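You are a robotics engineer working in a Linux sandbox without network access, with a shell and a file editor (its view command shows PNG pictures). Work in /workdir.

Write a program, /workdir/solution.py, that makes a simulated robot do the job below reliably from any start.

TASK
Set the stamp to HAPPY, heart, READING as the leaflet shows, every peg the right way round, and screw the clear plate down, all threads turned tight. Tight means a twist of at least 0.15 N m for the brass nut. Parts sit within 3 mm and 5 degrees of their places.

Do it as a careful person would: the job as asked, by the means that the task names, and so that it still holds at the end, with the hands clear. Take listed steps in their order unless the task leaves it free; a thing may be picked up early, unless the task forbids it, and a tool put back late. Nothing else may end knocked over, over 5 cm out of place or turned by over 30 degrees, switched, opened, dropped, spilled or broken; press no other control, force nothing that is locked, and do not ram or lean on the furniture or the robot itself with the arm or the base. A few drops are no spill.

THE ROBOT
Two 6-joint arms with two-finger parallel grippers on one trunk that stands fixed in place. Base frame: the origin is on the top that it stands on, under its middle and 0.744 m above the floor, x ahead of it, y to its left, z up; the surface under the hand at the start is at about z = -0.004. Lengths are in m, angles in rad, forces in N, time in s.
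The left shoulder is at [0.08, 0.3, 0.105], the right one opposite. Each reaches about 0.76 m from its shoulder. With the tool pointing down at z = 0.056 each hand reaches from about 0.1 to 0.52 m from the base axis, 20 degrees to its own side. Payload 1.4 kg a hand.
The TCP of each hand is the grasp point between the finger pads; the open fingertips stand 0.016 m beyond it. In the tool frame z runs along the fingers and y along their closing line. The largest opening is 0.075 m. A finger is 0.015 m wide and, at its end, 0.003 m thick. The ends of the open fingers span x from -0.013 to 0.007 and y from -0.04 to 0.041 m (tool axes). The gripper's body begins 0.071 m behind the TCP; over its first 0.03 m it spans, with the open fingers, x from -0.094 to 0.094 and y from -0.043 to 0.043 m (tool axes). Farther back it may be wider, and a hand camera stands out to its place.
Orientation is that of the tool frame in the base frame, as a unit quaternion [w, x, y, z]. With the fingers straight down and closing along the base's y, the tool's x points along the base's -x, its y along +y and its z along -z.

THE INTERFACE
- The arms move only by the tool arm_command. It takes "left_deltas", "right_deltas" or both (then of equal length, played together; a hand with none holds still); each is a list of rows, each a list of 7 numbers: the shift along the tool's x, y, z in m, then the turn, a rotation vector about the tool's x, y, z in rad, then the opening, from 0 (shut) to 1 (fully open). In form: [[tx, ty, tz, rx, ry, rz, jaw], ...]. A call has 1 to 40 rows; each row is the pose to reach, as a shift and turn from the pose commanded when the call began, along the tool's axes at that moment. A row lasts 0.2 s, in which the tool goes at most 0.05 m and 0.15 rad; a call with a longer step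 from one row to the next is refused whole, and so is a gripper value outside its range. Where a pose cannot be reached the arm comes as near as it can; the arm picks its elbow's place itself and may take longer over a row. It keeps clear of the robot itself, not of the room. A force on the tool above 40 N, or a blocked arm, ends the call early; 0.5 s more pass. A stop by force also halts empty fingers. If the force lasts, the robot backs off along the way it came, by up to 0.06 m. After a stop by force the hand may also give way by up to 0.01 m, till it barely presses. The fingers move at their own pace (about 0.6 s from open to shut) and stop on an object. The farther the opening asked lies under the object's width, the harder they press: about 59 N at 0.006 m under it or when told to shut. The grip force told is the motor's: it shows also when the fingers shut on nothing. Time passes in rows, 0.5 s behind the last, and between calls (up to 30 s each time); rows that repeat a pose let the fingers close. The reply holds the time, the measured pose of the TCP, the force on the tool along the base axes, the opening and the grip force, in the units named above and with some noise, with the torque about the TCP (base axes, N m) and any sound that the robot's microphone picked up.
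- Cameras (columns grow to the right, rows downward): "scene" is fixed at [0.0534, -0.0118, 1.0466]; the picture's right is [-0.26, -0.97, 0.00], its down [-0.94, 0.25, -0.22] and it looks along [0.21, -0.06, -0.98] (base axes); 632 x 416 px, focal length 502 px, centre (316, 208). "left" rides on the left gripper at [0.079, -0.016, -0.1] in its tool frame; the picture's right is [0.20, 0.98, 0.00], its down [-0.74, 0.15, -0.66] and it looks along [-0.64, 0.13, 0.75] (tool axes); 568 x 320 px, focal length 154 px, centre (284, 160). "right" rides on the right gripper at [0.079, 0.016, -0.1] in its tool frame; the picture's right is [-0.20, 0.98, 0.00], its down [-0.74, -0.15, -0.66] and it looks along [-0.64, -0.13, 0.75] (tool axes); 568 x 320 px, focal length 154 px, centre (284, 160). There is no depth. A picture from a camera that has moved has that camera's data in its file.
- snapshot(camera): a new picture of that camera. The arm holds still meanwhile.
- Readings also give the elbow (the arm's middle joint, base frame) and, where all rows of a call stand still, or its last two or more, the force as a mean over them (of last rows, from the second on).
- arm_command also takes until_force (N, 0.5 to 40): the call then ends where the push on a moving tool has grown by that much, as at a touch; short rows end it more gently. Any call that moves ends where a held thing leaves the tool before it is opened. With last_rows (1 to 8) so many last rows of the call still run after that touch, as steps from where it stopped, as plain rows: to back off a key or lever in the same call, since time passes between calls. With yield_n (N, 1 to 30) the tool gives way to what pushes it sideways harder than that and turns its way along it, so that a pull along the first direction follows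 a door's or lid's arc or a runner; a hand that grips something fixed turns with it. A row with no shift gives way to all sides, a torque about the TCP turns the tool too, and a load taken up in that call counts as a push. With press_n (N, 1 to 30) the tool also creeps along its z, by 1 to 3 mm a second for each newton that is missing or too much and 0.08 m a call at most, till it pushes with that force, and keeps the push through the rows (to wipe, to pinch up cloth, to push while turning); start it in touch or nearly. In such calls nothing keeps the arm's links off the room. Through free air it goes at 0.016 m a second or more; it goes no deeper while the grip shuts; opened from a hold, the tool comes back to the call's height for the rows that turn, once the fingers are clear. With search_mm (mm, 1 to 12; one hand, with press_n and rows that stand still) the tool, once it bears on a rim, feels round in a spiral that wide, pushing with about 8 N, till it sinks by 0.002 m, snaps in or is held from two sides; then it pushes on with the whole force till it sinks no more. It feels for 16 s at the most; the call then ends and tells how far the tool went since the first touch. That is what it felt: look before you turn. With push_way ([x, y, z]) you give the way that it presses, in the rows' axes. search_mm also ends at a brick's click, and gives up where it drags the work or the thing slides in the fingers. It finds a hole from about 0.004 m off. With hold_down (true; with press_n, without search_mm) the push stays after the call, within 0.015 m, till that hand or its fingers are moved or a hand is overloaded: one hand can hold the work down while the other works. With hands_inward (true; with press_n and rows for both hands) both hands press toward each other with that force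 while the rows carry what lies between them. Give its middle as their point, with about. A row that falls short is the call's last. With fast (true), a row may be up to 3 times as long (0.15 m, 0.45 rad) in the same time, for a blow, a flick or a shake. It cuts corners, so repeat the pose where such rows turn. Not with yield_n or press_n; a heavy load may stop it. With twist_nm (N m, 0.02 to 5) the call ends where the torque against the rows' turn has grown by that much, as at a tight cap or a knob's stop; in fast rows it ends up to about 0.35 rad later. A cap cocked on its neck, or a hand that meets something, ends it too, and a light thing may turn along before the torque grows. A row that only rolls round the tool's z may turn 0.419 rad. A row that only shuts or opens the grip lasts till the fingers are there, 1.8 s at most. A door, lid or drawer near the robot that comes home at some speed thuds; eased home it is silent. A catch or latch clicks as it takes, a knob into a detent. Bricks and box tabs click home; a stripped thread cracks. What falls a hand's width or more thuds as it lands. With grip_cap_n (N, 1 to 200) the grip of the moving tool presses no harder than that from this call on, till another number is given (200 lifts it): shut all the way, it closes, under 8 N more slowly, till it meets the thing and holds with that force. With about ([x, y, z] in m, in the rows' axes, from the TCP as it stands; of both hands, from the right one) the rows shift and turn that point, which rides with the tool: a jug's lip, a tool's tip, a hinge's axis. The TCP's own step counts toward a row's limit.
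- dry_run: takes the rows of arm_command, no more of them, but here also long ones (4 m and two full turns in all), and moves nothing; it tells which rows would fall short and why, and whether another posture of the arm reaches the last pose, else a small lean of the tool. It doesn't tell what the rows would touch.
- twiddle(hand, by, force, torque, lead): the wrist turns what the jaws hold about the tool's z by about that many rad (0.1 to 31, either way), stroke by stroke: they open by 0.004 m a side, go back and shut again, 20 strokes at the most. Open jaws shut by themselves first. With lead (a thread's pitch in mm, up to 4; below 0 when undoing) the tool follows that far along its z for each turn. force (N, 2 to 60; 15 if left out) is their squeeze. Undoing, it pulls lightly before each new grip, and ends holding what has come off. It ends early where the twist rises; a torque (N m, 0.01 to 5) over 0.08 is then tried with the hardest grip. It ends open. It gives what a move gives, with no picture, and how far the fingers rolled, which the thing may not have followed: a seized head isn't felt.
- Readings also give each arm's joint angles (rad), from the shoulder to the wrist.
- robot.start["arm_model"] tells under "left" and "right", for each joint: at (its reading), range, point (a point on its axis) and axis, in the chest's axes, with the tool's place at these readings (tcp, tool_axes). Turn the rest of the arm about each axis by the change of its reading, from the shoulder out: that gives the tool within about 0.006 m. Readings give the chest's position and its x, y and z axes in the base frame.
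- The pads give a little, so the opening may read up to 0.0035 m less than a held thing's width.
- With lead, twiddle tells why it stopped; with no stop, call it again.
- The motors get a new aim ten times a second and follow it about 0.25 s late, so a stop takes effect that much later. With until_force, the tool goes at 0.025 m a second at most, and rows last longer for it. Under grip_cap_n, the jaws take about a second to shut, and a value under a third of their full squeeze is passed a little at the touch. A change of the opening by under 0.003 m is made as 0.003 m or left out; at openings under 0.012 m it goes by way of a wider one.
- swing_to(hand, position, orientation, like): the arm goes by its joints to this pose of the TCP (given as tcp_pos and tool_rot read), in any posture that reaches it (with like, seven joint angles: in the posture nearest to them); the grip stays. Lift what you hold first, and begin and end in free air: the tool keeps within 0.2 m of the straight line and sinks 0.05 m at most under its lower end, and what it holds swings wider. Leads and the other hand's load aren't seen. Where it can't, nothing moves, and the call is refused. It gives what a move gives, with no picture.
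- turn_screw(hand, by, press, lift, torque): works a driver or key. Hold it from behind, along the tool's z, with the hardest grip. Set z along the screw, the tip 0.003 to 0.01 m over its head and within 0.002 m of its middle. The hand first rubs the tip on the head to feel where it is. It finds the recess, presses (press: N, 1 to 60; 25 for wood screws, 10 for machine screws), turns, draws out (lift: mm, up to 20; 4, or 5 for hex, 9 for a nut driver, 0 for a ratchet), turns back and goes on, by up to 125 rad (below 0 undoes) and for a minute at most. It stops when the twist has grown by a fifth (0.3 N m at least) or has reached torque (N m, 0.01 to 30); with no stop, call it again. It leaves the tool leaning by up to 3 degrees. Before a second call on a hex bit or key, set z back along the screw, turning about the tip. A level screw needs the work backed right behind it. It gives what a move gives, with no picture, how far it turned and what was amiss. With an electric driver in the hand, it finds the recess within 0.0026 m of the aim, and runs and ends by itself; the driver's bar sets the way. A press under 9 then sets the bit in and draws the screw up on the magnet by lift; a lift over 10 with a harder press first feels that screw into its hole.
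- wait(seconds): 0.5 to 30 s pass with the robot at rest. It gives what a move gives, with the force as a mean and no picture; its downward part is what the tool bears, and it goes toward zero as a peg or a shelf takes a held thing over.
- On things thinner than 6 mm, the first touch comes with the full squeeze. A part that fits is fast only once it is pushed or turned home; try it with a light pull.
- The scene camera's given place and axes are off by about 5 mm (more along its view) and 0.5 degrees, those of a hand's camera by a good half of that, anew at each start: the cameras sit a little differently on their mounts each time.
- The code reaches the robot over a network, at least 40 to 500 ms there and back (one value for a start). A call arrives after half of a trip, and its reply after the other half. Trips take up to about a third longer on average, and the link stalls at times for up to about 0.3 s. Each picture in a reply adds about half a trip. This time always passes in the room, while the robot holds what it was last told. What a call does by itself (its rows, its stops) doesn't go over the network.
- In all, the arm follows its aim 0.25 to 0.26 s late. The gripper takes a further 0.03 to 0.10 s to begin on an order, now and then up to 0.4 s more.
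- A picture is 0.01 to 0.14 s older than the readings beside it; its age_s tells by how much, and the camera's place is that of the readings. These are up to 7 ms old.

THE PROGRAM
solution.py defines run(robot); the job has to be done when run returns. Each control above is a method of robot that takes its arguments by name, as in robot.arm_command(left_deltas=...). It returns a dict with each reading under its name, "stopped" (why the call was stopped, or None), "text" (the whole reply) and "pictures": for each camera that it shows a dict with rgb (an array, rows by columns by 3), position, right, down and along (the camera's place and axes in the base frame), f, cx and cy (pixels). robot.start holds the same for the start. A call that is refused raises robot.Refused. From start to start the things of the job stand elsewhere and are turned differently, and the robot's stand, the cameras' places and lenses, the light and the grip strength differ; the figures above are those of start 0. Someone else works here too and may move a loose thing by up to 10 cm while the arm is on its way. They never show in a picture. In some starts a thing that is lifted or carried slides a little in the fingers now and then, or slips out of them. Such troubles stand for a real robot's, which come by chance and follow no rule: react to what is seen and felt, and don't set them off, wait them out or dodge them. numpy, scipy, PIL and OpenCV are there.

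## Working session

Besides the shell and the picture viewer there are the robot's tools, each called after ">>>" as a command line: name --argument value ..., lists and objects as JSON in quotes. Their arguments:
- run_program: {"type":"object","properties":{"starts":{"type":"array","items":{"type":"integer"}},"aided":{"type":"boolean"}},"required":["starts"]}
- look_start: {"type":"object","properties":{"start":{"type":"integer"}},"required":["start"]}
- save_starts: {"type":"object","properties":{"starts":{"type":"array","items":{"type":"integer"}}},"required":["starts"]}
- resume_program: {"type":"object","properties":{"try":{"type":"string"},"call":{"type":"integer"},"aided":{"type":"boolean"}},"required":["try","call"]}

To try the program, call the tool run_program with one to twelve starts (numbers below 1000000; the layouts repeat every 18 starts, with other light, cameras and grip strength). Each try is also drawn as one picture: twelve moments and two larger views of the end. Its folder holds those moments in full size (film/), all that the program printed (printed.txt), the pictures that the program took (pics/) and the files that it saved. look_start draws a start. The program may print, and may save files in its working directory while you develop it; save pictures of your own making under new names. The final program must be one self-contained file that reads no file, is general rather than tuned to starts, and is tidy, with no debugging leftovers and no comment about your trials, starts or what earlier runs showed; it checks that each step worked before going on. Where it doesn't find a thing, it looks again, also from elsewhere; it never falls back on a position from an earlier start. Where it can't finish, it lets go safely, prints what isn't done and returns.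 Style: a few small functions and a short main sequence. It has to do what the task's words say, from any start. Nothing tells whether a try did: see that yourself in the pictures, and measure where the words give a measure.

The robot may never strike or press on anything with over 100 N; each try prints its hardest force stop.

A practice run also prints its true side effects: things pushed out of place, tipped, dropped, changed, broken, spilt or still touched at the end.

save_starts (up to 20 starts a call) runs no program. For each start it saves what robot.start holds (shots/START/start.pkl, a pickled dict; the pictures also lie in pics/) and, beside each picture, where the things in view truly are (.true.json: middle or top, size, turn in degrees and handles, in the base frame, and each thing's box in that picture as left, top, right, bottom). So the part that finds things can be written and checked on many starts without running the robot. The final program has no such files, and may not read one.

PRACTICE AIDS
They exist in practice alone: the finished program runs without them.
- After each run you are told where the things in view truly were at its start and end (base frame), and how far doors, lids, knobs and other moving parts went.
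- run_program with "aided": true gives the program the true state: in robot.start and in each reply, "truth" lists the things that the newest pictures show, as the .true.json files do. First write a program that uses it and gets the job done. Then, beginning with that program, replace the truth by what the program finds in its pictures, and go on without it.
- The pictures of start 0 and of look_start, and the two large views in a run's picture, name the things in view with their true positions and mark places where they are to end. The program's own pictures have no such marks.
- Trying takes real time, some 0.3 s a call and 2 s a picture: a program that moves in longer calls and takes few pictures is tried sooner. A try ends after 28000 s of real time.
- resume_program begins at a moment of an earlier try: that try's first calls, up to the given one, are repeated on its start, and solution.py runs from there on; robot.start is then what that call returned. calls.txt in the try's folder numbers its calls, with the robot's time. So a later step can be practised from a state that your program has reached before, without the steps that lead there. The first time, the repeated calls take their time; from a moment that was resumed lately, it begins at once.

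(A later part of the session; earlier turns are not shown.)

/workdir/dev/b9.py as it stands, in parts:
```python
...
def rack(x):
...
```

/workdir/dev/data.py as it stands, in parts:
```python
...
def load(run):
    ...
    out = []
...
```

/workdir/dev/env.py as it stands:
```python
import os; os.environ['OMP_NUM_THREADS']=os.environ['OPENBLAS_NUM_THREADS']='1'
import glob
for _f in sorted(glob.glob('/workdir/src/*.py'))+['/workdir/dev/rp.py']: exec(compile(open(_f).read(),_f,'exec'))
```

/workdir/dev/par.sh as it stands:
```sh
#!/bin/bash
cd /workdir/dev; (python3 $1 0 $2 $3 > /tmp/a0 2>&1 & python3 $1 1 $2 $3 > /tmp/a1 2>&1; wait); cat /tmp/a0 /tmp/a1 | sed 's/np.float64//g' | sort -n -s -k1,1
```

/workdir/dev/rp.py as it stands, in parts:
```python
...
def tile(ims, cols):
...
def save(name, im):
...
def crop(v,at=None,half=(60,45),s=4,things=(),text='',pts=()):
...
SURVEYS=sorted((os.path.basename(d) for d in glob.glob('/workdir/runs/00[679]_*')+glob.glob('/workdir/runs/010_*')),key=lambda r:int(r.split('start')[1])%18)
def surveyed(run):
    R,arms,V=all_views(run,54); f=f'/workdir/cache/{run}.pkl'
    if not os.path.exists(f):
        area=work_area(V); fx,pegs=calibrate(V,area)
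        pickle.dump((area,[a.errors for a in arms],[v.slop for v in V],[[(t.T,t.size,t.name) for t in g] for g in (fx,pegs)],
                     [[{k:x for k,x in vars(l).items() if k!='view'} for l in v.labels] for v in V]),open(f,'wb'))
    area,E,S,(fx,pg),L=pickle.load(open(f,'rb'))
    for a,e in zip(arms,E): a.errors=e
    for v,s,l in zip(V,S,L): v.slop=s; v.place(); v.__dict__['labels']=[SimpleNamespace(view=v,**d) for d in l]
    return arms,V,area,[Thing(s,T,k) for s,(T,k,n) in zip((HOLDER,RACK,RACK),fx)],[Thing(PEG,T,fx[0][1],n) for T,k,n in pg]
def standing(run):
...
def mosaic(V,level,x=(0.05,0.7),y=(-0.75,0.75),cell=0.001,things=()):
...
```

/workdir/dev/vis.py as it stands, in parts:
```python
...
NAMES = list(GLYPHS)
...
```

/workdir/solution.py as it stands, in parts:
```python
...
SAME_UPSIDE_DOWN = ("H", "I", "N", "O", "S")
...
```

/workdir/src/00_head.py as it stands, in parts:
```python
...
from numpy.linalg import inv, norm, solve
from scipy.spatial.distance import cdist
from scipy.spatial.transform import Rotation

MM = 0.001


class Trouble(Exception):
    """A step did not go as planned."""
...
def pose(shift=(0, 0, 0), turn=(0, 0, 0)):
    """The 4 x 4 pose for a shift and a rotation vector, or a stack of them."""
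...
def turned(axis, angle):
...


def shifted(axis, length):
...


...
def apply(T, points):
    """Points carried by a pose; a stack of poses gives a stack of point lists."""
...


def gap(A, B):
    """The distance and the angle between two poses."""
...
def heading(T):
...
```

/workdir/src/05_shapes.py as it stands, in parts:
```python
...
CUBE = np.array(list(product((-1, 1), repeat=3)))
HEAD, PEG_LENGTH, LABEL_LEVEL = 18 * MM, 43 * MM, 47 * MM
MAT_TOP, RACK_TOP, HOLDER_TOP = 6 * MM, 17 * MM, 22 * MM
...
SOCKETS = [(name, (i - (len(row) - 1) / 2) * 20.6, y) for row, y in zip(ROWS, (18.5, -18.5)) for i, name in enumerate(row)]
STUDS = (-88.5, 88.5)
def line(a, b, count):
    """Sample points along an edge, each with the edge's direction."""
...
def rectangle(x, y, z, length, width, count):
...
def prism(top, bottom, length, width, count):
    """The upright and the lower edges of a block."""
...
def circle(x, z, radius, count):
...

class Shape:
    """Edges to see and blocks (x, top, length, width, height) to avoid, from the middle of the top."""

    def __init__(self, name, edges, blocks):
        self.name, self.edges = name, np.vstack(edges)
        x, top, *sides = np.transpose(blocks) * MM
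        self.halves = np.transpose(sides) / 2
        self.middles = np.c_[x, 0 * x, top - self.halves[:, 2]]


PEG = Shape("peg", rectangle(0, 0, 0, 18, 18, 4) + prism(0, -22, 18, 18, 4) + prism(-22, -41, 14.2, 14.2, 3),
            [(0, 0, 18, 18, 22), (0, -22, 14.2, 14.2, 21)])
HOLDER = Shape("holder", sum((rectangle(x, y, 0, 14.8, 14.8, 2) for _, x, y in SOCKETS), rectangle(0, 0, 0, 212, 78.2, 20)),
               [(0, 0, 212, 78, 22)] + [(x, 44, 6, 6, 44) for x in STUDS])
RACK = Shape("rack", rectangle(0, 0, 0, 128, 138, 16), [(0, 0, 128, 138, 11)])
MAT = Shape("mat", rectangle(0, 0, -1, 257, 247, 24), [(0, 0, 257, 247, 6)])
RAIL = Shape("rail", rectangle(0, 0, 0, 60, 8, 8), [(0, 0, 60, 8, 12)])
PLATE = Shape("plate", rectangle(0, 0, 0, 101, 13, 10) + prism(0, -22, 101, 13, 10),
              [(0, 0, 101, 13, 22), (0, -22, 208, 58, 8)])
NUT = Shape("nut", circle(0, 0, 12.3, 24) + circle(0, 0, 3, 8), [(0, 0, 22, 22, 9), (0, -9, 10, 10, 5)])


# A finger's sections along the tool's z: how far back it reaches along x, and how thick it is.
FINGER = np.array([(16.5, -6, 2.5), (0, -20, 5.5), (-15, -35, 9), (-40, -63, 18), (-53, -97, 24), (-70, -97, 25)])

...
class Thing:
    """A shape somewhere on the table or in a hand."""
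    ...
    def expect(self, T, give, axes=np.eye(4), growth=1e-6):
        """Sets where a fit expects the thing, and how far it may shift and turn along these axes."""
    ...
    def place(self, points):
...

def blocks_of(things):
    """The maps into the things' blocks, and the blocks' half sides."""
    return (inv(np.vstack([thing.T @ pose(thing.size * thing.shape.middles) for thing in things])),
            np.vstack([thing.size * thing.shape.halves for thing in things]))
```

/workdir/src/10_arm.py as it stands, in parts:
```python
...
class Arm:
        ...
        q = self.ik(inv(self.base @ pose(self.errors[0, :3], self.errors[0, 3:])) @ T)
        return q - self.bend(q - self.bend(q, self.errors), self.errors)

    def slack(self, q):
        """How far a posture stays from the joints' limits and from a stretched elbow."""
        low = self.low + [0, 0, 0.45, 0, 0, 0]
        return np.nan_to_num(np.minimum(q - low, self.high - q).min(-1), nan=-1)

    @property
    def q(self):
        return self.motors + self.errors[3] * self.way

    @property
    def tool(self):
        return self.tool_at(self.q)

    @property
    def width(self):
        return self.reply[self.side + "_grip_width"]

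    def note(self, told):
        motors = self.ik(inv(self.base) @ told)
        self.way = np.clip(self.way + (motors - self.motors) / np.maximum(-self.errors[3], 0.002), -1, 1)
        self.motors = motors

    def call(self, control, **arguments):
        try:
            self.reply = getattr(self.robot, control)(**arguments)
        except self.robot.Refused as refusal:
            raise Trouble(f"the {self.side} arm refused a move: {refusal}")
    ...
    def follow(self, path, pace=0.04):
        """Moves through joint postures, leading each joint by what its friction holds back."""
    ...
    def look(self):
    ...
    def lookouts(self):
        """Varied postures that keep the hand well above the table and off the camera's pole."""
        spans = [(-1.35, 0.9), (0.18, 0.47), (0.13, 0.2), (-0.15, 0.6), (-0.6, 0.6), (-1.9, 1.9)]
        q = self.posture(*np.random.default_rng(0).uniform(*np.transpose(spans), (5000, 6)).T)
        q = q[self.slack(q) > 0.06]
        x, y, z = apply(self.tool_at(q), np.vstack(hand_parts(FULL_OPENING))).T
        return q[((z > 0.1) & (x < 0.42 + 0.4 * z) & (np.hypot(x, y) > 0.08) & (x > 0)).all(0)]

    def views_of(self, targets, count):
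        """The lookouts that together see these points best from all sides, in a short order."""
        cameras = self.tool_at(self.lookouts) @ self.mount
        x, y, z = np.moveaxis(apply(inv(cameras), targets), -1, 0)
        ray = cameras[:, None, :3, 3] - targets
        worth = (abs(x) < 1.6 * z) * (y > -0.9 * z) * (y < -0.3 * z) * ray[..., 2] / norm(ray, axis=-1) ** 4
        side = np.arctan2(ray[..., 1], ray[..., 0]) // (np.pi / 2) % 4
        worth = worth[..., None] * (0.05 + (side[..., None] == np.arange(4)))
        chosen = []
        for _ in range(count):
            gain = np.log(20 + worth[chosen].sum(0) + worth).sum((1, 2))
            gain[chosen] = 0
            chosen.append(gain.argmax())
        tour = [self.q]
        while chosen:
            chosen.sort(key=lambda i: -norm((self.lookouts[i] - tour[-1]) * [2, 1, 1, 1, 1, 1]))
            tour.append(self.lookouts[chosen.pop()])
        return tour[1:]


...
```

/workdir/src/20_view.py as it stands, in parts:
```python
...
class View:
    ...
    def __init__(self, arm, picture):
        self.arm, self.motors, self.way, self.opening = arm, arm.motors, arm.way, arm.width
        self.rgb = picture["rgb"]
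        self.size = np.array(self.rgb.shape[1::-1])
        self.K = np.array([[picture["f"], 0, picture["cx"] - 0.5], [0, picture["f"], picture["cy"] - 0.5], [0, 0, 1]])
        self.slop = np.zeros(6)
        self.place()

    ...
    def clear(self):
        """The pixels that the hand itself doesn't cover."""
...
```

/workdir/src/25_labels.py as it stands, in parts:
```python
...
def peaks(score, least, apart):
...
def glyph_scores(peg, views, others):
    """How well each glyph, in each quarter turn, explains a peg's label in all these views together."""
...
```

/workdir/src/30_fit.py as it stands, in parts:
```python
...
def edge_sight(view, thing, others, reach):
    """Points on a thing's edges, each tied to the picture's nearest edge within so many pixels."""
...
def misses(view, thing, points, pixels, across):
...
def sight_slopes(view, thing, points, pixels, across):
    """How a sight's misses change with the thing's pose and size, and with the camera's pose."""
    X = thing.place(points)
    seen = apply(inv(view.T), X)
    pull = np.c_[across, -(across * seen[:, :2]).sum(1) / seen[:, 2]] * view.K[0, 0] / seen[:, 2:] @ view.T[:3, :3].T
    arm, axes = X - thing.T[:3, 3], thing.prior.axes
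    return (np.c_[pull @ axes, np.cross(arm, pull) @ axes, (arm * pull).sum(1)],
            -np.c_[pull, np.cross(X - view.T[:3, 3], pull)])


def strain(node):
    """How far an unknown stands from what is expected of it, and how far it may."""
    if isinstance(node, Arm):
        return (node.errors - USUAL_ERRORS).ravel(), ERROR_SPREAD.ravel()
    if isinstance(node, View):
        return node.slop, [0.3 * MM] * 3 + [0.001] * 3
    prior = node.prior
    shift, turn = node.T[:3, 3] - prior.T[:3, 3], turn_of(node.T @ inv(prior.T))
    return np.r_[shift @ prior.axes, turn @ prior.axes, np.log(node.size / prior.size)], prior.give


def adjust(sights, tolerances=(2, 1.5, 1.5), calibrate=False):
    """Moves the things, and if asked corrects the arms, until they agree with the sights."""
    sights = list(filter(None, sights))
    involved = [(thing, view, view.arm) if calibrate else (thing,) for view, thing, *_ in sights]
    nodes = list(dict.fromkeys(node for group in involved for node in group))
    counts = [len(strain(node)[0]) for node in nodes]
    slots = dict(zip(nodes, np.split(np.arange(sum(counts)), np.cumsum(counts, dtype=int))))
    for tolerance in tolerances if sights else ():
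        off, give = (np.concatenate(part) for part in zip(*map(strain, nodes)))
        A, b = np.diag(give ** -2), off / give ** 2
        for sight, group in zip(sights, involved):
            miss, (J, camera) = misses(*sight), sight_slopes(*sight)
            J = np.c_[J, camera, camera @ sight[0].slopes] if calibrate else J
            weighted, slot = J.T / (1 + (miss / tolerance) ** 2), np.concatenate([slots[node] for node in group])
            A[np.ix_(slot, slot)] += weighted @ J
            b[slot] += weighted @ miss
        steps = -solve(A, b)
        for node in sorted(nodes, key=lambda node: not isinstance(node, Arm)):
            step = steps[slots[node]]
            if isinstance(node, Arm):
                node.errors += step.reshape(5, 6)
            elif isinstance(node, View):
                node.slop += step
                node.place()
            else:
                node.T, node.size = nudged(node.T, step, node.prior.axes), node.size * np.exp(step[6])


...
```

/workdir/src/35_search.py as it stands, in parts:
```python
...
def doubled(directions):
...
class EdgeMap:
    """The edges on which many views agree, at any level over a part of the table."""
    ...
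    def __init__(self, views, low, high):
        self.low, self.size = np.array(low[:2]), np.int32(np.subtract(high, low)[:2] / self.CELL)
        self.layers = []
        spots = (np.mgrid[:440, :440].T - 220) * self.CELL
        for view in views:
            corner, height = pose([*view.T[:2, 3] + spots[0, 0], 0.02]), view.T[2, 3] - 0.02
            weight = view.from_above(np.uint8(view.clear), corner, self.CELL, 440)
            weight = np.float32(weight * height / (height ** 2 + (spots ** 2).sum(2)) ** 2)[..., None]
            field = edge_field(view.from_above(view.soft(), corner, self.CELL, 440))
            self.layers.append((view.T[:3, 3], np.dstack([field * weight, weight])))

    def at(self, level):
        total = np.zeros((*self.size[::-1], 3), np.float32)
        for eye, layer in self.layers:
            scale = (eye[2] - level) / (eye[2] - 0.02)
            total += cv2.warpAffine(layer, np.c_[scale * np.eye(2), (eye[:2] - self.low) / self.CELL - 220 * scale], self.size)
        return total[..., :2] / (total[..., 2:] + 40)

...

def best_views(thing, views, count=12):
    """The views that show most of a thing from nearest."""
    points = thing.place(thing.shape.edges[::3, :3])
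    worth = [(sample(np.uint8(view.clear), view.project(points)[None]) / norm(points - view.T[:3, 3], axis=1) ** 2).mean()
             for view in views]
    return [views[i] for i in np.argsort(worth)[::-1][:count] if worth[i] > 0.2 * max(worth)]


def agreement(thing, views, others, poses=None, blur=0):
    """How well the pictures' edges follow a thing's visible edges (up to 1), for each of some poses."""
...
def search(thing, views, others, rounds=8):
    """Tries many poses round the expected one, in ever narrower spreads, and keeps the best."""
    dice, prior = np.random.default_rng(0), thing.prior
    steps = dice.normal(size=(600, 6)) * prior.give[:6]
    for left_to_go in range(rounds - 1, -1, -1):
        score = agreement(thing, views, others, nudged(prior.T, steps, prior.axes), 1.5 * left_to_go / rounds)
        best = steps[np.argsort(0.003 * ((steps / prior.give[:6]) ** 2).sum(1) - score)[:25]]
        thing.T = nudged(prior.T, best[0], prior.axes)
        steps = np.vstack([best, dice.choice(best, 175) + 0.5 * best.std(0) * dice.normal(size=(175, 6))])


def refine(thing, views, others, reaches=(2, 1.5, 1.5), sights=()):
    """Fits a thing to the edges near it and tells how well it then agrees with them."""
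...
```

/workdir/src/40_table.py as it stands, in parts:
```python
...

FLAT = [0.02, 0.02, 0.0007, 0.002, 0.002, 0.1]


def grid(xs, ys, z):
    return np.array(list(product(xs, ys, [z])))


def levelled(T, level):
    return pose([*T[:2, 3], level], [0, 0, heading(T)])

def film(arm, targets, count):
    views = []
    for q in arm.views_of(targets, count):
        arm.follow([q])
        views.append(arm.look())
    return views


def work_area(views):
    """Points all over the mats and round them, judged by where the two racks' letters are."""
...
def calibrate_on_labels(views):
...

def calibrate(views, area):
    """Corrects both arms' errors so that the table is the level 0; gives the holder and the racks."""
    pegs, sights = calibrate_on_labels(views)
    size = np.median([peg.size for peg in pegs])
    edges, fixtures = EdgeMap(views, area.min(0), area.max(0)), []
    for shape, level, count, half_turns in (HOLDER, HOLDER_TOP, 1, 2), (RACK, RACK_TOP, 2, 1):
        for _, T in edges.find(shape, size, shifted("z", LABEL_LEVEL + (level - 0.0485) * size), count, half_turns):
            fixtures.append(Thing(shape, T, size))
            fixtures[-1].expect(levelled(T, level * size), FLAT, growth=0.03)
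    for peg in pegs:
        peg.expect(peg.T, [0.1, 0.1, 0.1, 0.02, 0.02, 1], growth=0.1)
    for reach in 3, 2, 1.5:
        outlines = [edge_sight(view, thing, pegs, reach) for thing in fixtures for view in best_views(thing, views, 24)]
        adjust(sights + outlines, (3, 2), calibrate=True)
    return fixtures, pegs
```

View /workdir/v/a.png

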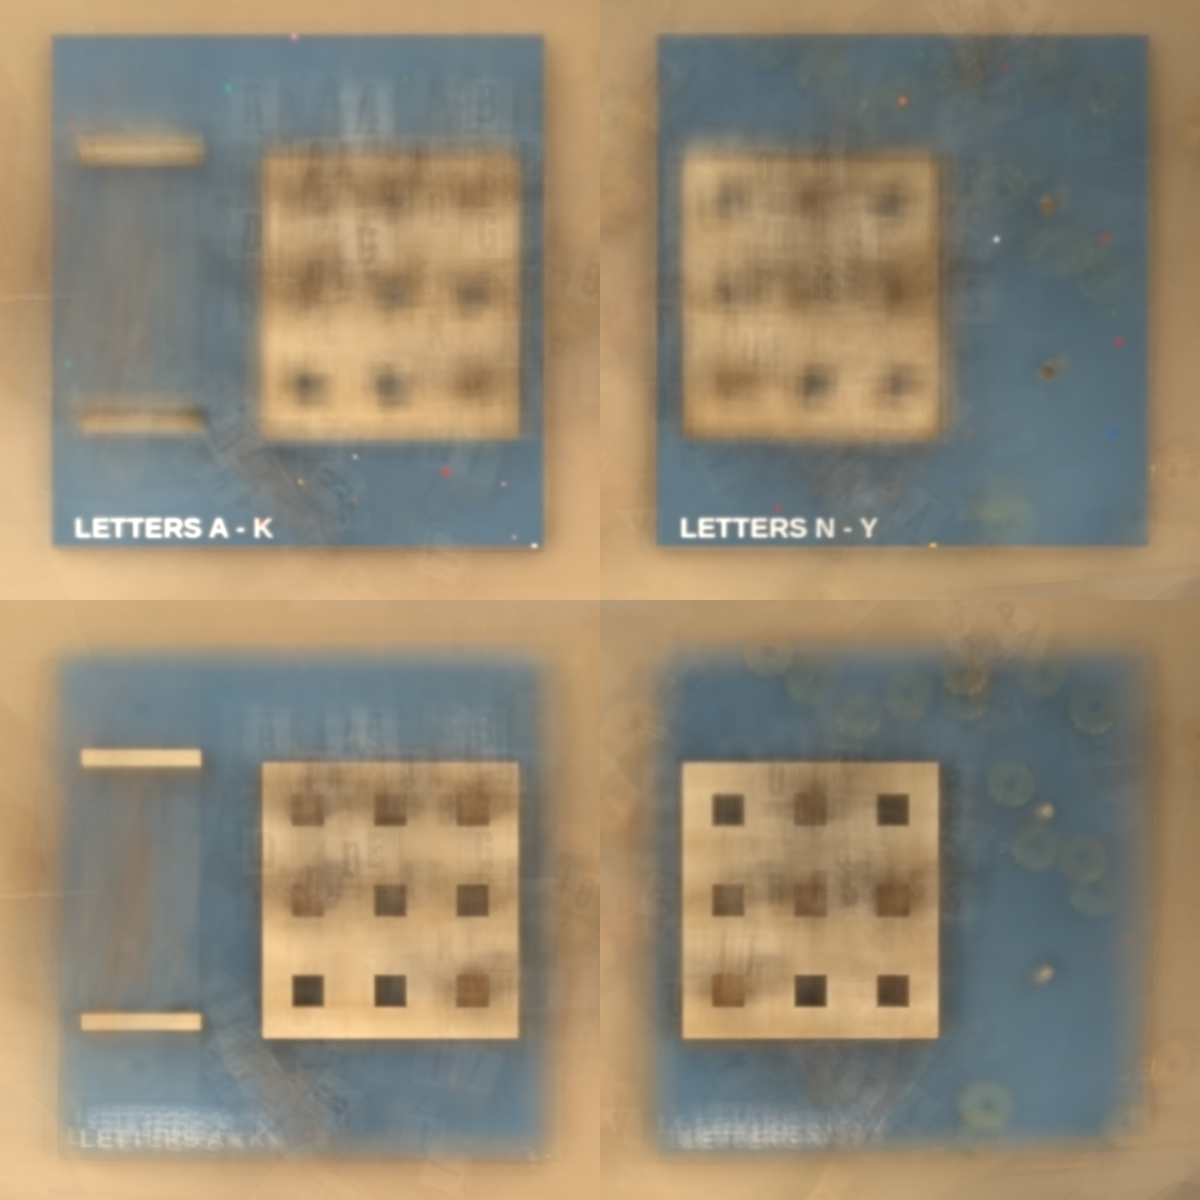

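```bash
cd /workdir && cat > dev/ed.py <<'EOF'
import glob
def sub(prefix,old,new,count=1):
    p=glob.glob(f'/workdir/src/{prefix}*')[0]; s=open(p).read(); assert old in s,(prefix,old); open(p,'w').write(s.replace(old,new) if count==0 else s.replace(old,new,count))
def span(prefix,start,end,new):
    p=glob.glob(f'/workdir/src/{prefix}*')[0]; s=open(p).read(); a=s.index(start); b=s.index(end,a+1) if end else len(s); open(p,'w').write(s[:a]+new+s[b:])
EOF
cd dev && python3 - <<'EOF'
from ed import *
span('05','class Shape','# A finger','''class Shape:
    """Edges to see and blocks (x, y, top, length, width, height) to avoid, from the middle of the top."""

    def __init__(self, name, edges, blocks):
        self.name, self.edges = name, np.vstack(edges)
        self.halves = np.array(blocks)[:, 3:] * MM / 2
        self.middles = np.array(blocks)[:, :3] * MM - self.halves * [0, 0, 1]


PEG = Shape("peg", rectangle(0, 0, 0, 18, 18, 4) + prism(0, -22, 18, 18, 4) + prism(-22, -41, 14.2, 14.2, 3),
            [(0, 0, 0, 18, 18, 22), (0, 0, -22, 14.2, 14.2, 21)])
HOLDER = Shape("holder", sum((rectangle(x, y, 0, 14.8, 14.8, 2) for _, x, y in SOCKETS), rectangle(0, 0, 0, 212, 78.2, 20)),
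               [(0, 0, 0, 212, 78, 22)] + [(x, 0, 44, 6, 6, 44) for x in STUDS])
RACKS = [Shape("rack", rectangle(0, 0, 0, 128, 138, 16), [(0, 0, 0, 128, 138, 11), (x, 4.7, -11, 246, 256, 6), *fittings])
         for x, fittings in [(-46, [(-124.3, y, 0, 60, 8, 11) for y in (71, -60.7)]),
                             (46, [(117.5, y, 3, 6, 6, 14) for y in (44.5, -36.5)])]]
PLATE = Shape("plate", rectangle(0, 0, 0, 101, 13, 10) + prism(0, -22, 101, 13, 10),
              [(0, 0, 0, 101, 13, 22), (0, 0, -22, 208, 58, 8)])
NUT = Shape("nut", circle(0, 0, 12.3, 24) + circle(0, 0, 3, 8), [(0, 0, 0, 22, 22, 9), (0, 0, -9, 10, 10, 5)])
LEAFLET = Shape("leaflet", [line([0, -210, 0], [0, 210, 0], 40)] + [line([0, y, 0], [30, y, 0], 5) for y in (-210, 210)],
                [(150, 0, 0, 304, 450, 200)])


''')
sub('05','''    @property
    def middle(self):
        return self.place(self.shape.middles[0])
''','''    @property
    def middle(self):
        return self.place(self.shape.middles[0])

    @property
    def upright(self):
        return self.T[2, 2] > 0.9

    def cuts(self, things):
        """Whether its main block reaches well into one of these things."""
        into, half = blocks_of(things)
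        core = self.place(self.shape.middles[0] + 0.6 * CUBE * self.shape.halves[0])
        return (abs(apply(into, core)) < half[:, None]).all(-1).any()
''')
sub('10','''        chosen = []
''','''        worth *= DICE.uniform(0.7, 1, (len(worth), 1, 1))
        chosen = []
''')
sub('10','np.random.default_rng(0).uniform','DICE.uniform')
sub('00','MM = 0.001\n','MM = 0.001\nDICE = np.random.default_rng(0)\n')
sub('00','from scipy.spatial.distance','from scipy.optimize import linear_sum_assignment\nfrom scipy.spatial.distance')
sub('20','self.slop = np.zeros(6)','self.slop, self.give = np.zeros(6), np.repeat([0.3 * MM, 0.001], 3)')
sub('30','node.slop, [0.3 * MM] * 3 + [0.001] * 3','node.slop, node.give')
span('30','def adjust','    nodes = list','''def adjust(sights, tolerances=(2, 1.5, 1.5), free=(Thing,)):
    """Corrects the things, the views or the arms, as told by free, until they agree with the sights."""
    sights = list(filter(None, sights))
    involved = [[node for node in (thing, view, view.arm) if isinstance(node, free)] for view, thing, *_ in sights]
''')
sub('30','''            miss, (J, camera) = misses(*sight), sight_slopes(*sight)
            J = np.c_[J, camera, camera @ sight[0].slopes] if calibrate else J
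''','''            miss, slopes = misses(*sight), sight_slopes(*sight)
            J = np.hstack([slopes[type(node)] for node in group])
''')
span('30','    return (np.c_[pull @ axes','def strain','''    camera = -np.c_[pull, np.cross(X - view.T[:3, 3], pull)]
    return {Thing: np.c_[pull @ axes, np.cross(arm, pull) @ axes, (arm * pull).sum(1)], View: camera, Arm: camera @ view.slopes}


''')
sub('30',"and with the camera's pose.","the camera's pose and the arm's errors.")
span('35','    def at(self','def best_views','''    def at(self, millimetres):
        if millimetres not in self.levels:
            total = np.zeros((*self.size[::-1], 3), np.float32)
            for eye, layer in self.layers:
                scale = (eye[2] - millimetres * MM) / (eye[2] - 0.02)
                corner = (eye[:2] - self.low) / self.CELL - 220 * scale
                total += cv2.warpAffine(layer, np.c_[scale * np.eye(2), corner], self.size)
            self.levels[millimetres] = np.float16(total[..., :2] / (total[..., 2:] + 40))
        return np.float32(self.levels[millimetres]) * (self.explained < (millimetres - 3) * MM)

    def explain(self, things):
        """Leaves out the edges that these things account for."""
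        spots = self.low + np.mgrid[:self.size[0], :self.size[1]].T * self.CELL
        self.explained = Relief(things).at(spots, 2)[..., None]

    def find(self, shape, size, rest, count, turns):
        """The likeliest poses of a shape that rests as given, at any place and turned by up to so many turns."""
        points, along = apply(rest, size * shape.edges[:, :3]), shape.edges[:, 3:] @ rest[:3, :3].T
        into, half = blocks_of([Thing(shape, rest, size)])
        covered = (abs(apply(into, points + [0, 0, 5 * MM])) < half[:, None] + MM).all(-1).any(0)
        points, along = (part[~covered & (abs(along[:, 2]) < 0.95)] for part in (points, along))
        radius, level = norm(points[:, :2], axis=1).max(), np.median(points[:, 2]) / MM
        levels = round(level) + 3 * np.int32(np.round((points[:, 2] / MM - level) / 3))
        shrink = 2 if radius > 0.08 else 1
        cell, (columns, rows) = self.CELL * shrink, self.size // shrink
        rim, best, which = int(radius / cell) + 2, np.float32(0), 0
        fields = {level: [np.pad(cv2.resize(part, (columns, rows), interpolation=cv2.INTER_AREA), rim)
                          for part in cv2.split(self.at(level))] for level in set(levels)}
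        for angle in np.arange(0, 2 * np.pi * turns, 1.5 * cell / radius):
            score, T = np.zeros((rows, columns), np.float32), turned("z", angle)
            for (x, y, _), weights, level in zip(np.int32(apply(T, points) / cell + rim + 0.5), doubled(apply(T, along)), levels):
                for part, weight in zip(fields[level], weights):
                    cv2.scaleAdd(part[y:y + rows, x:x + columns], weight / len(points), score, score)
            best, which = np.maximum(score, best), np.where(score > best, angle, which)
        found = sorted(peaks(best, 0.1, 11), key=lambda at: -best[tuple(at)])[:count]
        first = self.low + (cell - self.CELL) / 2
        return [(best[y, x], pose([*first + np.array([x, y]) * cell, 0], [0, 0, which[y, x]]) @ rest) for y, x in found]


''')
sub('35','''np.int32(np.subtract(high, low)[:2] / self.CELL)
        self.layers = []''','''np.int32(np.subtract(high, low)[:2] / self.CELL) // 2 * 2
        self.layers, self.levels, self.explained = [], {}, -1''')
sub('35','    dice, prior = np.random.default_rng(0), thing.prior\n','    prior = thing.prior\n')
sub('35','dice.','DICE.',0)
span('40','def calibrate(views',None,'''def find_fixtures(edges, size, floor):
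    """The holder and the two racks, on a table at this level."""
    holder = edges.find(HOLDER, size, shifted("z", floor + HOLDER_TOP * size), 1, 1)
    racks = edges.find(RACKS[0], size, pose([0, 0, floor + RACK_TOP * size], [0, 0, -np.pi]), 2, 0.5)
    if len(holder + racks) < 3:
        raise Trouble("the holder or a rack was not found")
    racks.sort(key=lambda found: -found[1][1, 3])
    fixtures = [Thing(shape, T, size) for shape, (_, T) in zip([HOLDER, *RACKS], holder + racks)]
    for thing, level in zip(fixtures, (HOLDER_TOP, RACK_TOP, RACK_TOP)):
        thing.expect(levelled(thing.T, level * size), FLAT, growth=0.03)
    return fixtures


def calibrate(views, area):
    """Corrects both arms' errors so that the table is the level 0; gives the holder and the racks."""
    pegs, sights = calibrate_on_labels(views)
    size = np.median([peg.size for peg in pegs])
    fixtures = find_fixtures(EdgeMap(views, area.min(0), area.max(0)), size, LABEL_LEVEL - 0.0485 * size)
    for peg in pegs:
        peg.expect(peg.T, [0.1, 0.1, 0.1, 0.02, 0.02, 1], growth=0.1)
    for reach in 3, 2, 1.5:
        outlines = [edge_sight(view, thing, pegs, reach) for thing in fixtures for view in best_views(thing, views, 24)]
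        adjust(sights + outlines, (3, 2), (Thing, View, Arm))
    if min(agreement(thing, best_views(thing, views), pegs)[0] for thing in fixtures) < 0.45:
        raise Trouble("the pictures don't agree on the holder and the racks")
    return fixtures


class Table:
    """What stands where on the table, as last seen."""

    def __init__(self, arms):
        self.arms, self.things = arms, []

    def all(self, shape):
        return [thing for thing in self.things if thing.shape is shape]

    @property
    def holder(self):
        return self.things[0]

    def survey(self):
        """Films the table with both hands and maps it; the first film also calibrates the arms."""
        if self.things:
            views = self.film(20)
        else:
            self.area = work_area([])
            views = self.film(7)
            self.area = work_area(views)
            views += self.film(20)
            self.things = calibrate(views, self.area)
        self.map(views)

    def film(self, count):
        return [view for arm in self.arms for view in film(arm, self.area, count)]

    def map(self, views):
        edges = EdgeMap(views, self.area.min(0) - 0.08, self.area.max(0) + [0.2, 0.08, 0])
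        known, self.things, self.size = self.all(PEG), self.things[:3], self.holder.size
        for thing in self.things:
            self.find_again(thing, edges, views, known)
        foot = turned("z", -np.pi / 5) @ turned("y", np.radians(-64))
        self.things += [Thing(LEAFLET, T) for _, T in edges.find(LEAFLET, 1, foot, 1, 0.2)]
        for shape, most, least, give, rests in SOUGHT:
            edges.explain(self.things)
            hints = [hint for levels, tilt, turns in rests for level in levels
                     for hint in edges.find(shape, self.size, pose([0, 0, level * MM * self.size], tilt), 25, turns)]
            for score, thing in self.examine(shape, hints, least, give, views):
                if score > least and len(self.all(shape)) < most and not thing.cuts(self.things):
                    self.things.append(thing); thing.score = score #DEV
                    self.things.pop() #DEV
                    self.things.append(thing)
                elif not thing.cuts(self.things): note('rejected', shape.name, round(score, 2), thing.T[:3, 3]) #DEV
        for peg in self.all(PEG):
            peg.scores = glyph_scores(peg, best_views(peg, views, 8), self.things) * peg.upright + self.hunch(peg, known)
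        self.name_pegs()

    def find_again(self, thing, edges, views, pegs):
        """Follows the holder or a rack, which may have been shifted a little."""
        rest = pose([0, 0, thing.T[2, 3]], [0, 0, heading(thing.T) - np.pi / 3])
        poses = [thing.T] + [T for _, T in edges.find(thing.shape, thing.size, rest, 6, 1 / 3) if gap(T, thing.T)[0] < 0.2]
        trials = [Thing(thing.shape, T, thing.size) for T in poses]
        for trial in trials:
            trial.expect(trial.T, FLAT)
        thing.T = max(trials, key=lambda trial: refine(trial, best_views(trial, views), pegs)).T

    def examine(self, shape, hints, least, give, views):
        """Fits a shape at the likeliest hints; gives the fits with their scores, best first."""
        fits = []
        for hint, T in sorted(hints, key=lambda hint: -hint[0]):
            thing = Thing(shape, T, self.size)
            sure = [other for score, other in fits if score > least + 0.2]
            if hint > 0.3 * least and len(fits) < len(sure) + 8 and not thing.cuts(self.things + sure):
                thing.expect(T, give, T)
                near = best_views(thing, views, 10)
                search(thing, near, self.things + sure, 5)
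                fits.append((hint + refine(thing, near, self.things + sure), thing))
        return sorted(fits, key=lambda fit: -fit[0])

    def hunch(self, peg, known):
        """A small lead for the letters of the nearer rack, and for the name that a peg had at this place."""
        left, right = (norm(rack.middle - peg.middle) for rack in self.things[1:3])
        before = [other.name for other in known if norm(other.middle - peg.middle) < 8 * MM]
        return np.array([[0.12 * ((name < "L") == (left < right)) + 0.3 * (name in before)] for name in NAMES])

    def name_pegs(self):
        """Shares the set's letters out among the pegs, and turns each peg's frame the way its letter reads."""
        pegs = self.all(PEG)
        kinds = [NAMES.index(name) for name in [*NAMES, "A", "P"]]
        worth = np.reshape([peg.scores.max(1)[kinds] for peg in pegs], (-1, len(kinds)))
        for i, j in zip(*linear_sum_assignment(worth, maximize=True)):
            peg = pegs[i]
            peg.name = NAMES[kinds[j]]
            quarters = peg.scores[kinds[j], :2 if peg.name in SAME_UPSIDE_DOWN else 4].argmax()
            peg.T, peg.scores = peg.T @ turned("z", quarters * np.pi / 2), np.roll(peg.scores, -quarters, 1)


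''')
sub('40','''        views.append(arm.look())
''','''        views.append(arm.look())
    arm.follow([arm.parked])
''')
sub('40','''0.002, 0.1]
''','''0.002, 0.1]
# A shape, how many there are, the least score, how far off a hint may be, and its ways to rest: levels, tilt, turns.
SOUGHT = [
    (PEG, 18, 0.9, [0.001, 0.001, 0.002, 0.02, 0.02, 0.1], [((43, 49), (0, 0, 0), 0.25)]),
    (PLATE, 1, 0.75, [0.003, 0.003, 0.004, 0.2, 0.1, 0.04], [((30, 36, 43, 49, 74), (0, 0, 0), 0.5)]),
    (NUT, 2, 0.8, [0.002, 0.002, 0.003, 0.15, 0.15, 1e-4], [((13, 19, 66), (0, 0, 0), 0.01), ((15, 21), (0, 0.68, 0), 1)]),
    (PEG, 18, 0.8, [0.002, 0.002, 0.002, 0.1, 0.1, 0.08], [((9, 15, 26, 31), (0, np.pi / 2, 0), 1)]),
]
''')
sub('05','def blocks_of','''class Relief:
    """The height of some things over each spot of the table."""

    CELL, LOW, SIZE = 2 * MM, np.array([-0.3, -1.1]), np.array([650, 1100])

    def __init__(self, things):
        self.maps = {0: np.zeros(self.SIZE, np.float32)}
        for into, half in zip(*blocks_of(things)):
            corners = np.array(self.cells(apply(inv(into), CUBE * half)))
            window = tuple(map(slice, corners.min(1), corners.max(1) + 1))
            start = (self.LOW + np.dstack(np.mgrid[window]) * self.CELL) @ into[:3, :2].T + into[:3, 3]
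            enter, leave = np.sort([(side * half - start) / (into[:3, 2] + 1e-9) for side in (-1, 1)], 0)
            top = leave.min(-1) * (enter.max(-1) < leave.min(-1))
            self.maps[0][window] = np.maximum(self.maps[0][window], top)

    def cells(self, points):
        return tuple(np.moveaxis(np.clip(np.int32((points[..., :2] - self.LOW) / self.CELL + 0.5), 0, self.SIZE - 1), -1, 0))

    def at(self, points, within=0):
        """The greatest height within so many millimetres of each point."""
        if within not in self.maps:
            self.maps[within] = cv2.dilate(self.maps[0], cv2.getStructuringElement(cv2.MORPH_ELLIPSE, (within + 1,) * 2))
        return self.maps[within][self.cells(points)]


def blocks_of''')
EOF
cat >> rp.py <<'EOF'
NOTES=[]
def note(*a): NOTES.append(' '.join(map(str,a)))
def tabled(run,fresh=False):
    arms,V,area,fx,lp=surveyed(run); tb=Table(arms); tb.area=area; tb.things=fx; f=f'/workdir/cache/{run}_map.pkl'; tb.size=fx[0].size
    SH=[HOLDER,*RACKS,LEAFLET,PEG,PLATE,NUT]
    if fresh or not os.path.exists(f):
        tb.map(V); pickle.dump([dict(vars(t),shape=SH.index(t.shape)) for t in tb.things],open(f,'wb'))
    tb.things=[]
    for d in pickle.load(open(f,'rb')): t=Thing(SH[d.pop('shape')],d['T']); vars(t).update(d); tb.things.append(t)
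    return tb,V
EOF
sed -i 's/zip((HOLDER,RACK,RACK),fx)/zip((HOLDER,*RACKS),fx[:1]+sorted([(T@turned("z",np.pi*(T[1,0]>0)),k,n) for T,k,n in fx[1:]],key=lambda f:-f[0][1,3]))/' rp.py
cat > c7.py <<'EOF'
from env import *
for run in SURVEYS[int(sys.argv[1])::2]:
    t=time.time(); NOTES.clear(); tb,V=tabled(run,True); L=int(run.split('start')[1])%18
    f=lambda p:f"{p.score*100:.0f} t{np.degrees(np.arccos(p.T[2,2])):.0f} z{p.T[2,3]/p.size*1000:.0f}"
    P=tb.all(PEG); lf=tb.all(LEAFLET)[0]
    print(L,len(P),f"{min(p.score for p in P if p.upright):.2f}",[p.name+f(p) for p in P if not p.upright],[f(p) for p in tb.all(PLATE)+tb.all(NUT)],lf.T[:2,3].round(2),'rej',[max([n.split()[2][:4] for n in NOTES if s in n],default='') for s in ('peg','plate','nut')],round(time.time()-t))
EOF
./par.sh c7.py | tr -d "'"
```

```text
0 18 1.21 [E128 t92 z8, A127 t90 z9] [134 t1 z48, 121 t2 z19, 88 t36 z15] [ 0.51 -0.  ] rej [0.59, 0.56, 0.79] 26
1 18 1.24 [E114 t90 z9] [111 t2 z36, 139 t2 z19, 114 t3 z19] [0.52 0.05] rej [0.57, 0.43, 0.59] 24
2 18 1.13 [] [120 t1 z48, 107 t3 z19, 92 t37 z15] [0.5  0.02] rej [0.53, 0.57, 0.57] 26
3 18 1.29 [I128 t91 z8] [112 t6 z39, 143 t1 z20, 117 t1 z20] [ 0.51 -0.02] rej [0.62, 0.67, 0.66] 25
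4 18 1.26 [] [92 t3 z34, 124 t4 z19, 120 t2 z20] [ 0.48 -0.12] rej [0.65, 0.49, ] 24
5 18 1.14 [] [130 t1 z48, 142 t3 z20, 128 t3 z19] [0.49 0.05] rej [0.62, 0.55, ] 25
6 18 1.10 [N116 t91 z8, E108 t91 z8, heart102 t89 z9] [120 t1 z48, 137 t3 z20, 101 t2 z18] [ 0.55 -0.24] rej [0.72, 0.6, 0.77] 26
7 18 1.31 [E110 t90 z9, H103 t90 z8, N98 t91 z8] [138 t0 z48, 137 t3 z20, 112 t39 z15] [ 0.49 -0.01] rej [0.55, 0.48, ] 25
8 18 1.33 [G121 t91 z8] [105 t6 z47, 142 t2 z19, 135 t2 z19] [0.54 0.01] rej [0.55, 0.54, 0.54] 28
9 18 1.21 [G140 t90 z9] [106 t20 z40, 147 t2 z19, 131 t3 z20] [ 0.5  -0.06] rej [0.73, 0.53, 0.85] 30
10 18 1.00 [] [123 t0 z48, 128 t3 z19, 127 t2 z18] [ 0.53 -0.07] rej [0.61, 0.58, ] 27
11 18 1.13 [N100 t91 z8] [139 t2 z20, 100 t3 z20] [0.56 0.03] rej [0.58, 0.59, 0.6] 28
12 18 1.07 [] [94 t6 z33, 142 t3 z19, 111 t3 z13] [0.53 0.06] rej [0.58, 0.5, 0.44] 27
13 18 1.23 [G111 t90 z8, N96 t91 z8] [114 t3 z48, 133 t1 z19, 111 t3 z19] [ 0.5  -0.01] rej [0.63, 0.51, ] 25
14 18 1.24 [P135 t90 z9] [127 t2 z48, 139 t3 z20, 130 t1 z19] [0.45 0.12] rej [0.63, 0.62, 0.73] 27
15 18 1.27 [] [117 t0 z48, 116 t2 z19] [0.48 0.05] rej [0.66, 0.52, 0.77] 27
16 18 1.15 [N115 t91 z9] [96 t8 z44, 129 t2 z20, 129 t1 z20] [0.49 0.04] rej [0.57, 0.51, 0.72] 25
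17 18 1.18 [] [102 t12 z44, 129 t3 z19] [0.52 0.08] rej [0.68, 0.56, 0.71] 24
```

```bash
cd /workdir/dev; cat > c2.py <<'EOF'
from env import *
ims=[]
for run,at,h in [('009_start29',[0.5,0.43,0.03],(60,45)),('009_start35',[0.492,-0.168,0.01],(24,18))]:
    tb,V=tabled(run); t=Thing(NUT,pose(at))
    ims+=[crop(v,at,h,120/h[0]) for v in (best_views(t,V,6)*3)[:6]]
tb,V=tabled('010_start33')
save('a',np.vstack([tile(ims,6),mosaic(V,0.015,(0.1,0.55),(-0.72,0.72),things=tb.things)[:,:1440]]))
EOF
python3 c2.py
```

```text
(no output)
```

View /workdir/v/a.png

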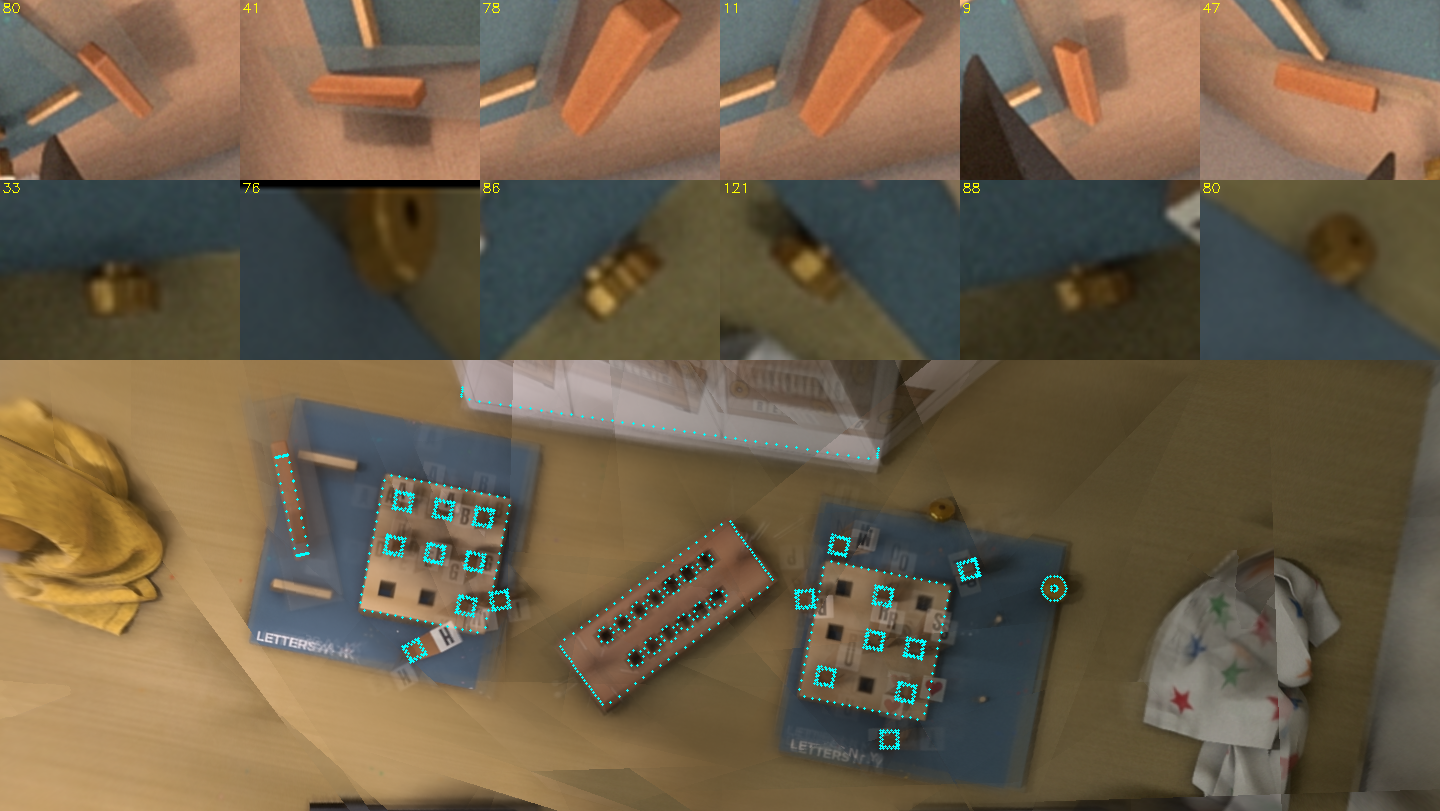

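```bash
cd /workdir/dev; python3 - <<'EOF'
from ed import *
span('05','NUT = ','LEAFLET','''NUT = Shape("nut", circle(0, 0, 12.3, 24) + circle(0, 0, 3, 8) + circle(0, -9, 12.3, 24),
            [(0, 0, 0, 17.3, 17.3, 9), (0, 0, 0, 23, 9, 9), (0, 0, 0, 9, 23, 9), (0, 0, -9, 10, 10, 5)])
''')
EOF
cat > c2.py <<'EOF'
from env import *
ims=[]
for run,at,h,sh in [('009_start29',[0.5,0.43,0.036],(60,45),PLATE),('009_start35',[0.492,-0.168,0.015],(24,18),NUT),('010_start33',[0.402,-0.222,0.015],(24,18),NUT),('006_start7',None,(24,18),NUT)]:
    tb,V=tabled(run); t=Thing(sh,pose(at,[0,0,-0.1]) if at else tb.all(NUT)[1].T,tb.size); W=best_views(t,V,10); best=[]
    for k in range(5):
        u=Thing(sh,t.T,t.size); u.expect(t.T,[.004,.004,.004,.6,.6,1e-4] if sh is NUT else [.005,.005,.005,.3,.1,.1]); search(u,W,tb.things[:4],12); best.append((refine(u,W,tb.things[:4]),u))
    a,t=max(best,key=lambda b:b[0]); tilt=np.arccos(t.T[2,2])
    E=EdgeMap(V,tb.area.min(0)-0.08,tb.area.max(0)+[.2,.08,0]); E.explain([o for o in tb.things if o.shape is not sh])
    H=E.find(sh,t.size,pose([0,0,t.T[2,3]],[0,tilt*(sh is NUT),0]),40,1)
    print(run,[round(float(b[0]),2) for b in best],t.T[:3,3]/[1,1,t.size],t.T[:3,2],np.degrees(tilt),[(i,round(float(s),2)) for i,(s,T) in enumerate(H) if gap(T,t.T)[0]<0.01],H[0][0],H[5][0])
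    ims+=[crop(v,t.middle,h,120/h[0],[t]) for v in (W*3)[:6]]
save('a',tile(ims,6))
EOF
python3 c2.py
```

```text
009_start29 [0.53, 0.53, 0.54, 0.54, 0.53] [0.497  0.4359 0.0373] [0.0578 0.3611 0.9307] 21.44909082307316 [(2, 0.24)] 0.32756352 0.2256845
009_start35 [0.2, 0.21, 0.2, 0.2, 0.2] [ 0.4999 -0.1677  0.0124] [-0.7017  0.2537  0.6657] 48.2611858167595 [(5, 0.17)] 0.2628226 0.17084071
010_start33 [0.44, 0.44, 0.44, 0.44, 0.44] [ 0.4027 -0.2219  0.0154] [ 0.5666 -0.1233  0.8147] 35.44370965227649 [(1, 0.36)] 0.37013158 0.21150208
006_start7 [0.52, 0.52, 0.52, 0.52, 0.52] [ 0.2277 -0.4172  0.0155] [-0.6236 -0.1017  0.7751] 39.18248317067823 [(0, 0.58)] 0.58116823 0.1814092
```

View /workdir/v/a.png

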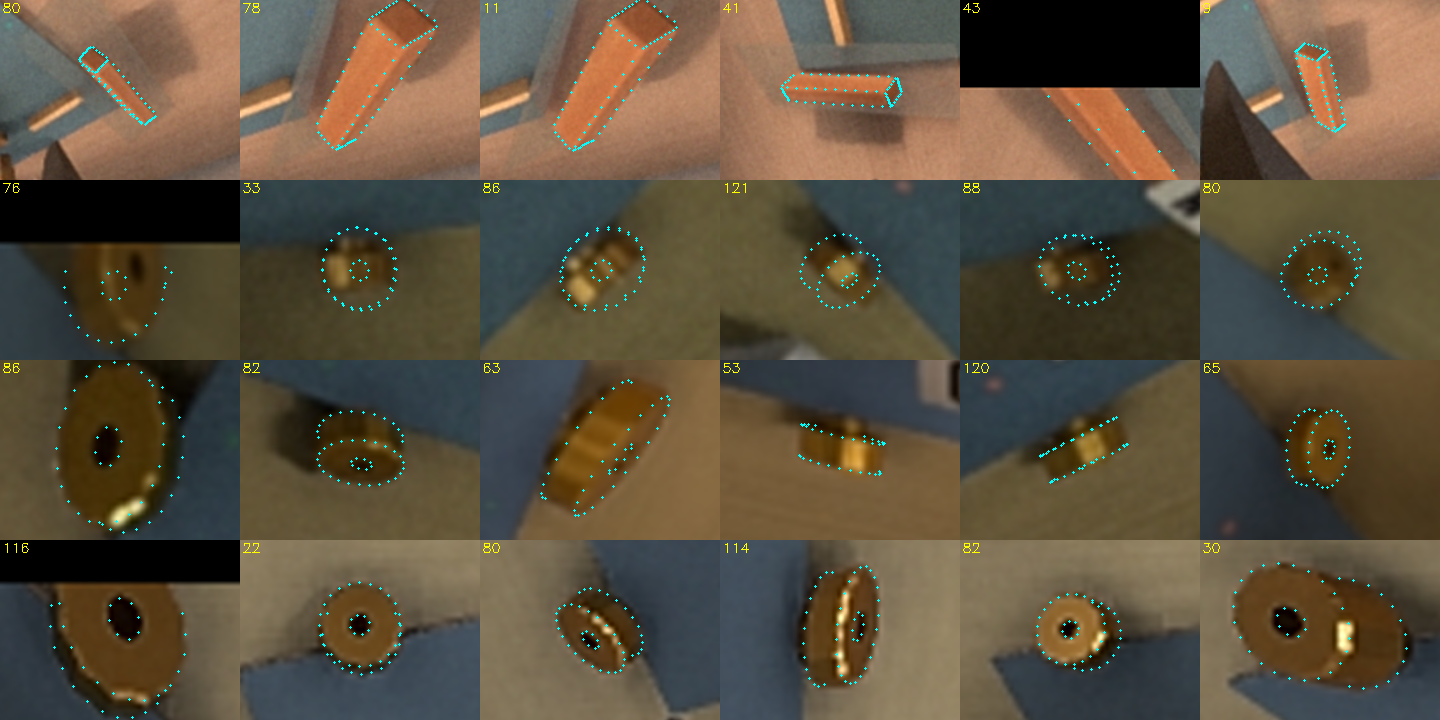

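```bash
cd /workdir/dev; python3 - <<'EOF'
from ed import *
span('40','SOUGHT = [','\n\ndef grid','''SOUGHT = [
    (PEG, 18, 0.6, [0.001, 0.001, 0.002, 0.02, 0.02, 0.1], [((43, 49), (0, 0, 0), 0.25)]),
    (PLATE, 1, 0.56, [0.003, 0.003, 0.004, 0.15, 0.1, 0.04], [((31, 37, 43, 48, 74), (0, 0, 0), 0.5), ((39,), (0.33, 0, 0), 1)]),
    (NUT, 2, 0.48, [0.002, 0.002, 0.003, 0.2, 0.2, 1e-4], [((13, 19, 66), (0, 0, 0), 0.01), ((15, 21), (0, 0.68, 0), 1)]),
    (PEG, 18, 0.58, [0.002, 0.002, 0.002, 0.1, 0.1, 0.08], [((9, 15, 26, 31), (0, np.pi / 2, 0), 1)]),
]
''')
sub('40','fits.append((hint + refine','fits.append((hint / 2 + refine')
sub('40','least + 0.2]','least + 0.12]')
EOF
./par.sh c7.py | tr -d "'" | cut -c1-170
```

```text
0 18 0.84 [E91 t92 z8, A90 t90 z9] [99 t1 z48, 85 t2 z19, 61 t36 z15] [ 0.51 -0.  ] rej [0.44, 0.43, 0.48] 30
1 18 0.86 [E83 t90 z9] [80 t2 z35, 99 t2 z20, 82 t4 z19] [0.52 0.05] rej [0.41, 0.31, 0.47] 28
2 18 0.77 [] [89 t1 z48, 79 t4 z19, 69 t37 z15] [0.5  0.02] rej [0.39, 0.45, 0.4] 30
3 18 0.89 [I92 t91 z8] [87 t6 z39, 97 t2 z20, 80 t1 z20] [ 0.51 -0.02] rej [0.44, 0.5, 0.53] 28
4 18 0.84 [] [73 t3 z34, 83 t2 z20, 80 t3 z20] [ 0.48 -0.12] rej [0.44, 0.36, 0.39] 31
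5 18 0.75 [] [97 t1 z48, 96 t3 z20, 86 t4 z20] [0.49 0.05] rej [0.44, 0.41, 0.52] 29
6 18 0.75 [N81 t91 z8, E78 t91 z8, heart74 t91 z8] [90 t1 z48, 94 t3 z20, 76 t3 z18] [ 0.55 -0.24] rej [0.49, 0.46, 0.43] 32
7 18 0.88 [E81 t90 z9, H75 t90 z8, N72 t92 z8] [102 t0 z48, 99 t4 z20, 82 t39 z15] [ 0.49 -0.01] rej [0.44, 0.34, 0.37] 30
8 18 0.92 [G87 t91 z8] [82 t6 z47, 100 t2 z19, 96 t2 z19] [0.54 0.01] rej [0.39, 0.39, 0.5] 32
9 18 0.82 [G101 t90 z9] [84 t20 z40, 100 t3 z20, 89 t3 z20] [ 0.5  -0.06] rej [0.52, 0.38, 0.51] 33
10 18 0.72 [] [90 t0 z48, 91 t4 z19, 88 t3 z18] [ 0.53 -0.07] rej [0.43, 0.44, 0.28] 32
11 18 0.81 [N73 t91 z8] [67 t26 z37, 96 t2 z20, 70 t4 z20] [0.56 0.03] rej [0.43, 0.44, 0.42] 30
12 18 0.72 [] [76 t6 z33, 93 t3 z20, 76 t3 z13] [0.53 0.06] rej [0.42, 0.38, 0.44] 32
13 18 0.85 [G82 t91 z8, N70 t91 z8] [84 t3 z48, 95 t1 z19, 81 t3 z19] [ 0.5  -0.01] rej [0.44, 0.42, 0.33] 28
14 18 0.87 [P96 t90 z9] [94 t2 z48, 98 t3 z20, 94 t2 z19] [0.45 0.12] rej [0.4, 0.39, 0.45] 35
15 18 0.86 [] [89 t0 z48, 76 t2 z20, 61 t35 z15] [0.48 0.05] rej [0.47, 0.37, 0.48] 32
16 18 0.79 [N84 t91 z8] [75 t8 z44, 87 t2 z20, 87 t3 z20] [0.49 0.04] rej [0.4, 0.38, 0.44] 30
17 18 0.80 [] [78 t12 z44, 86 t5 z20] [0.52 0.08] rej [0.47, 0.34, 0.47] 32
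```

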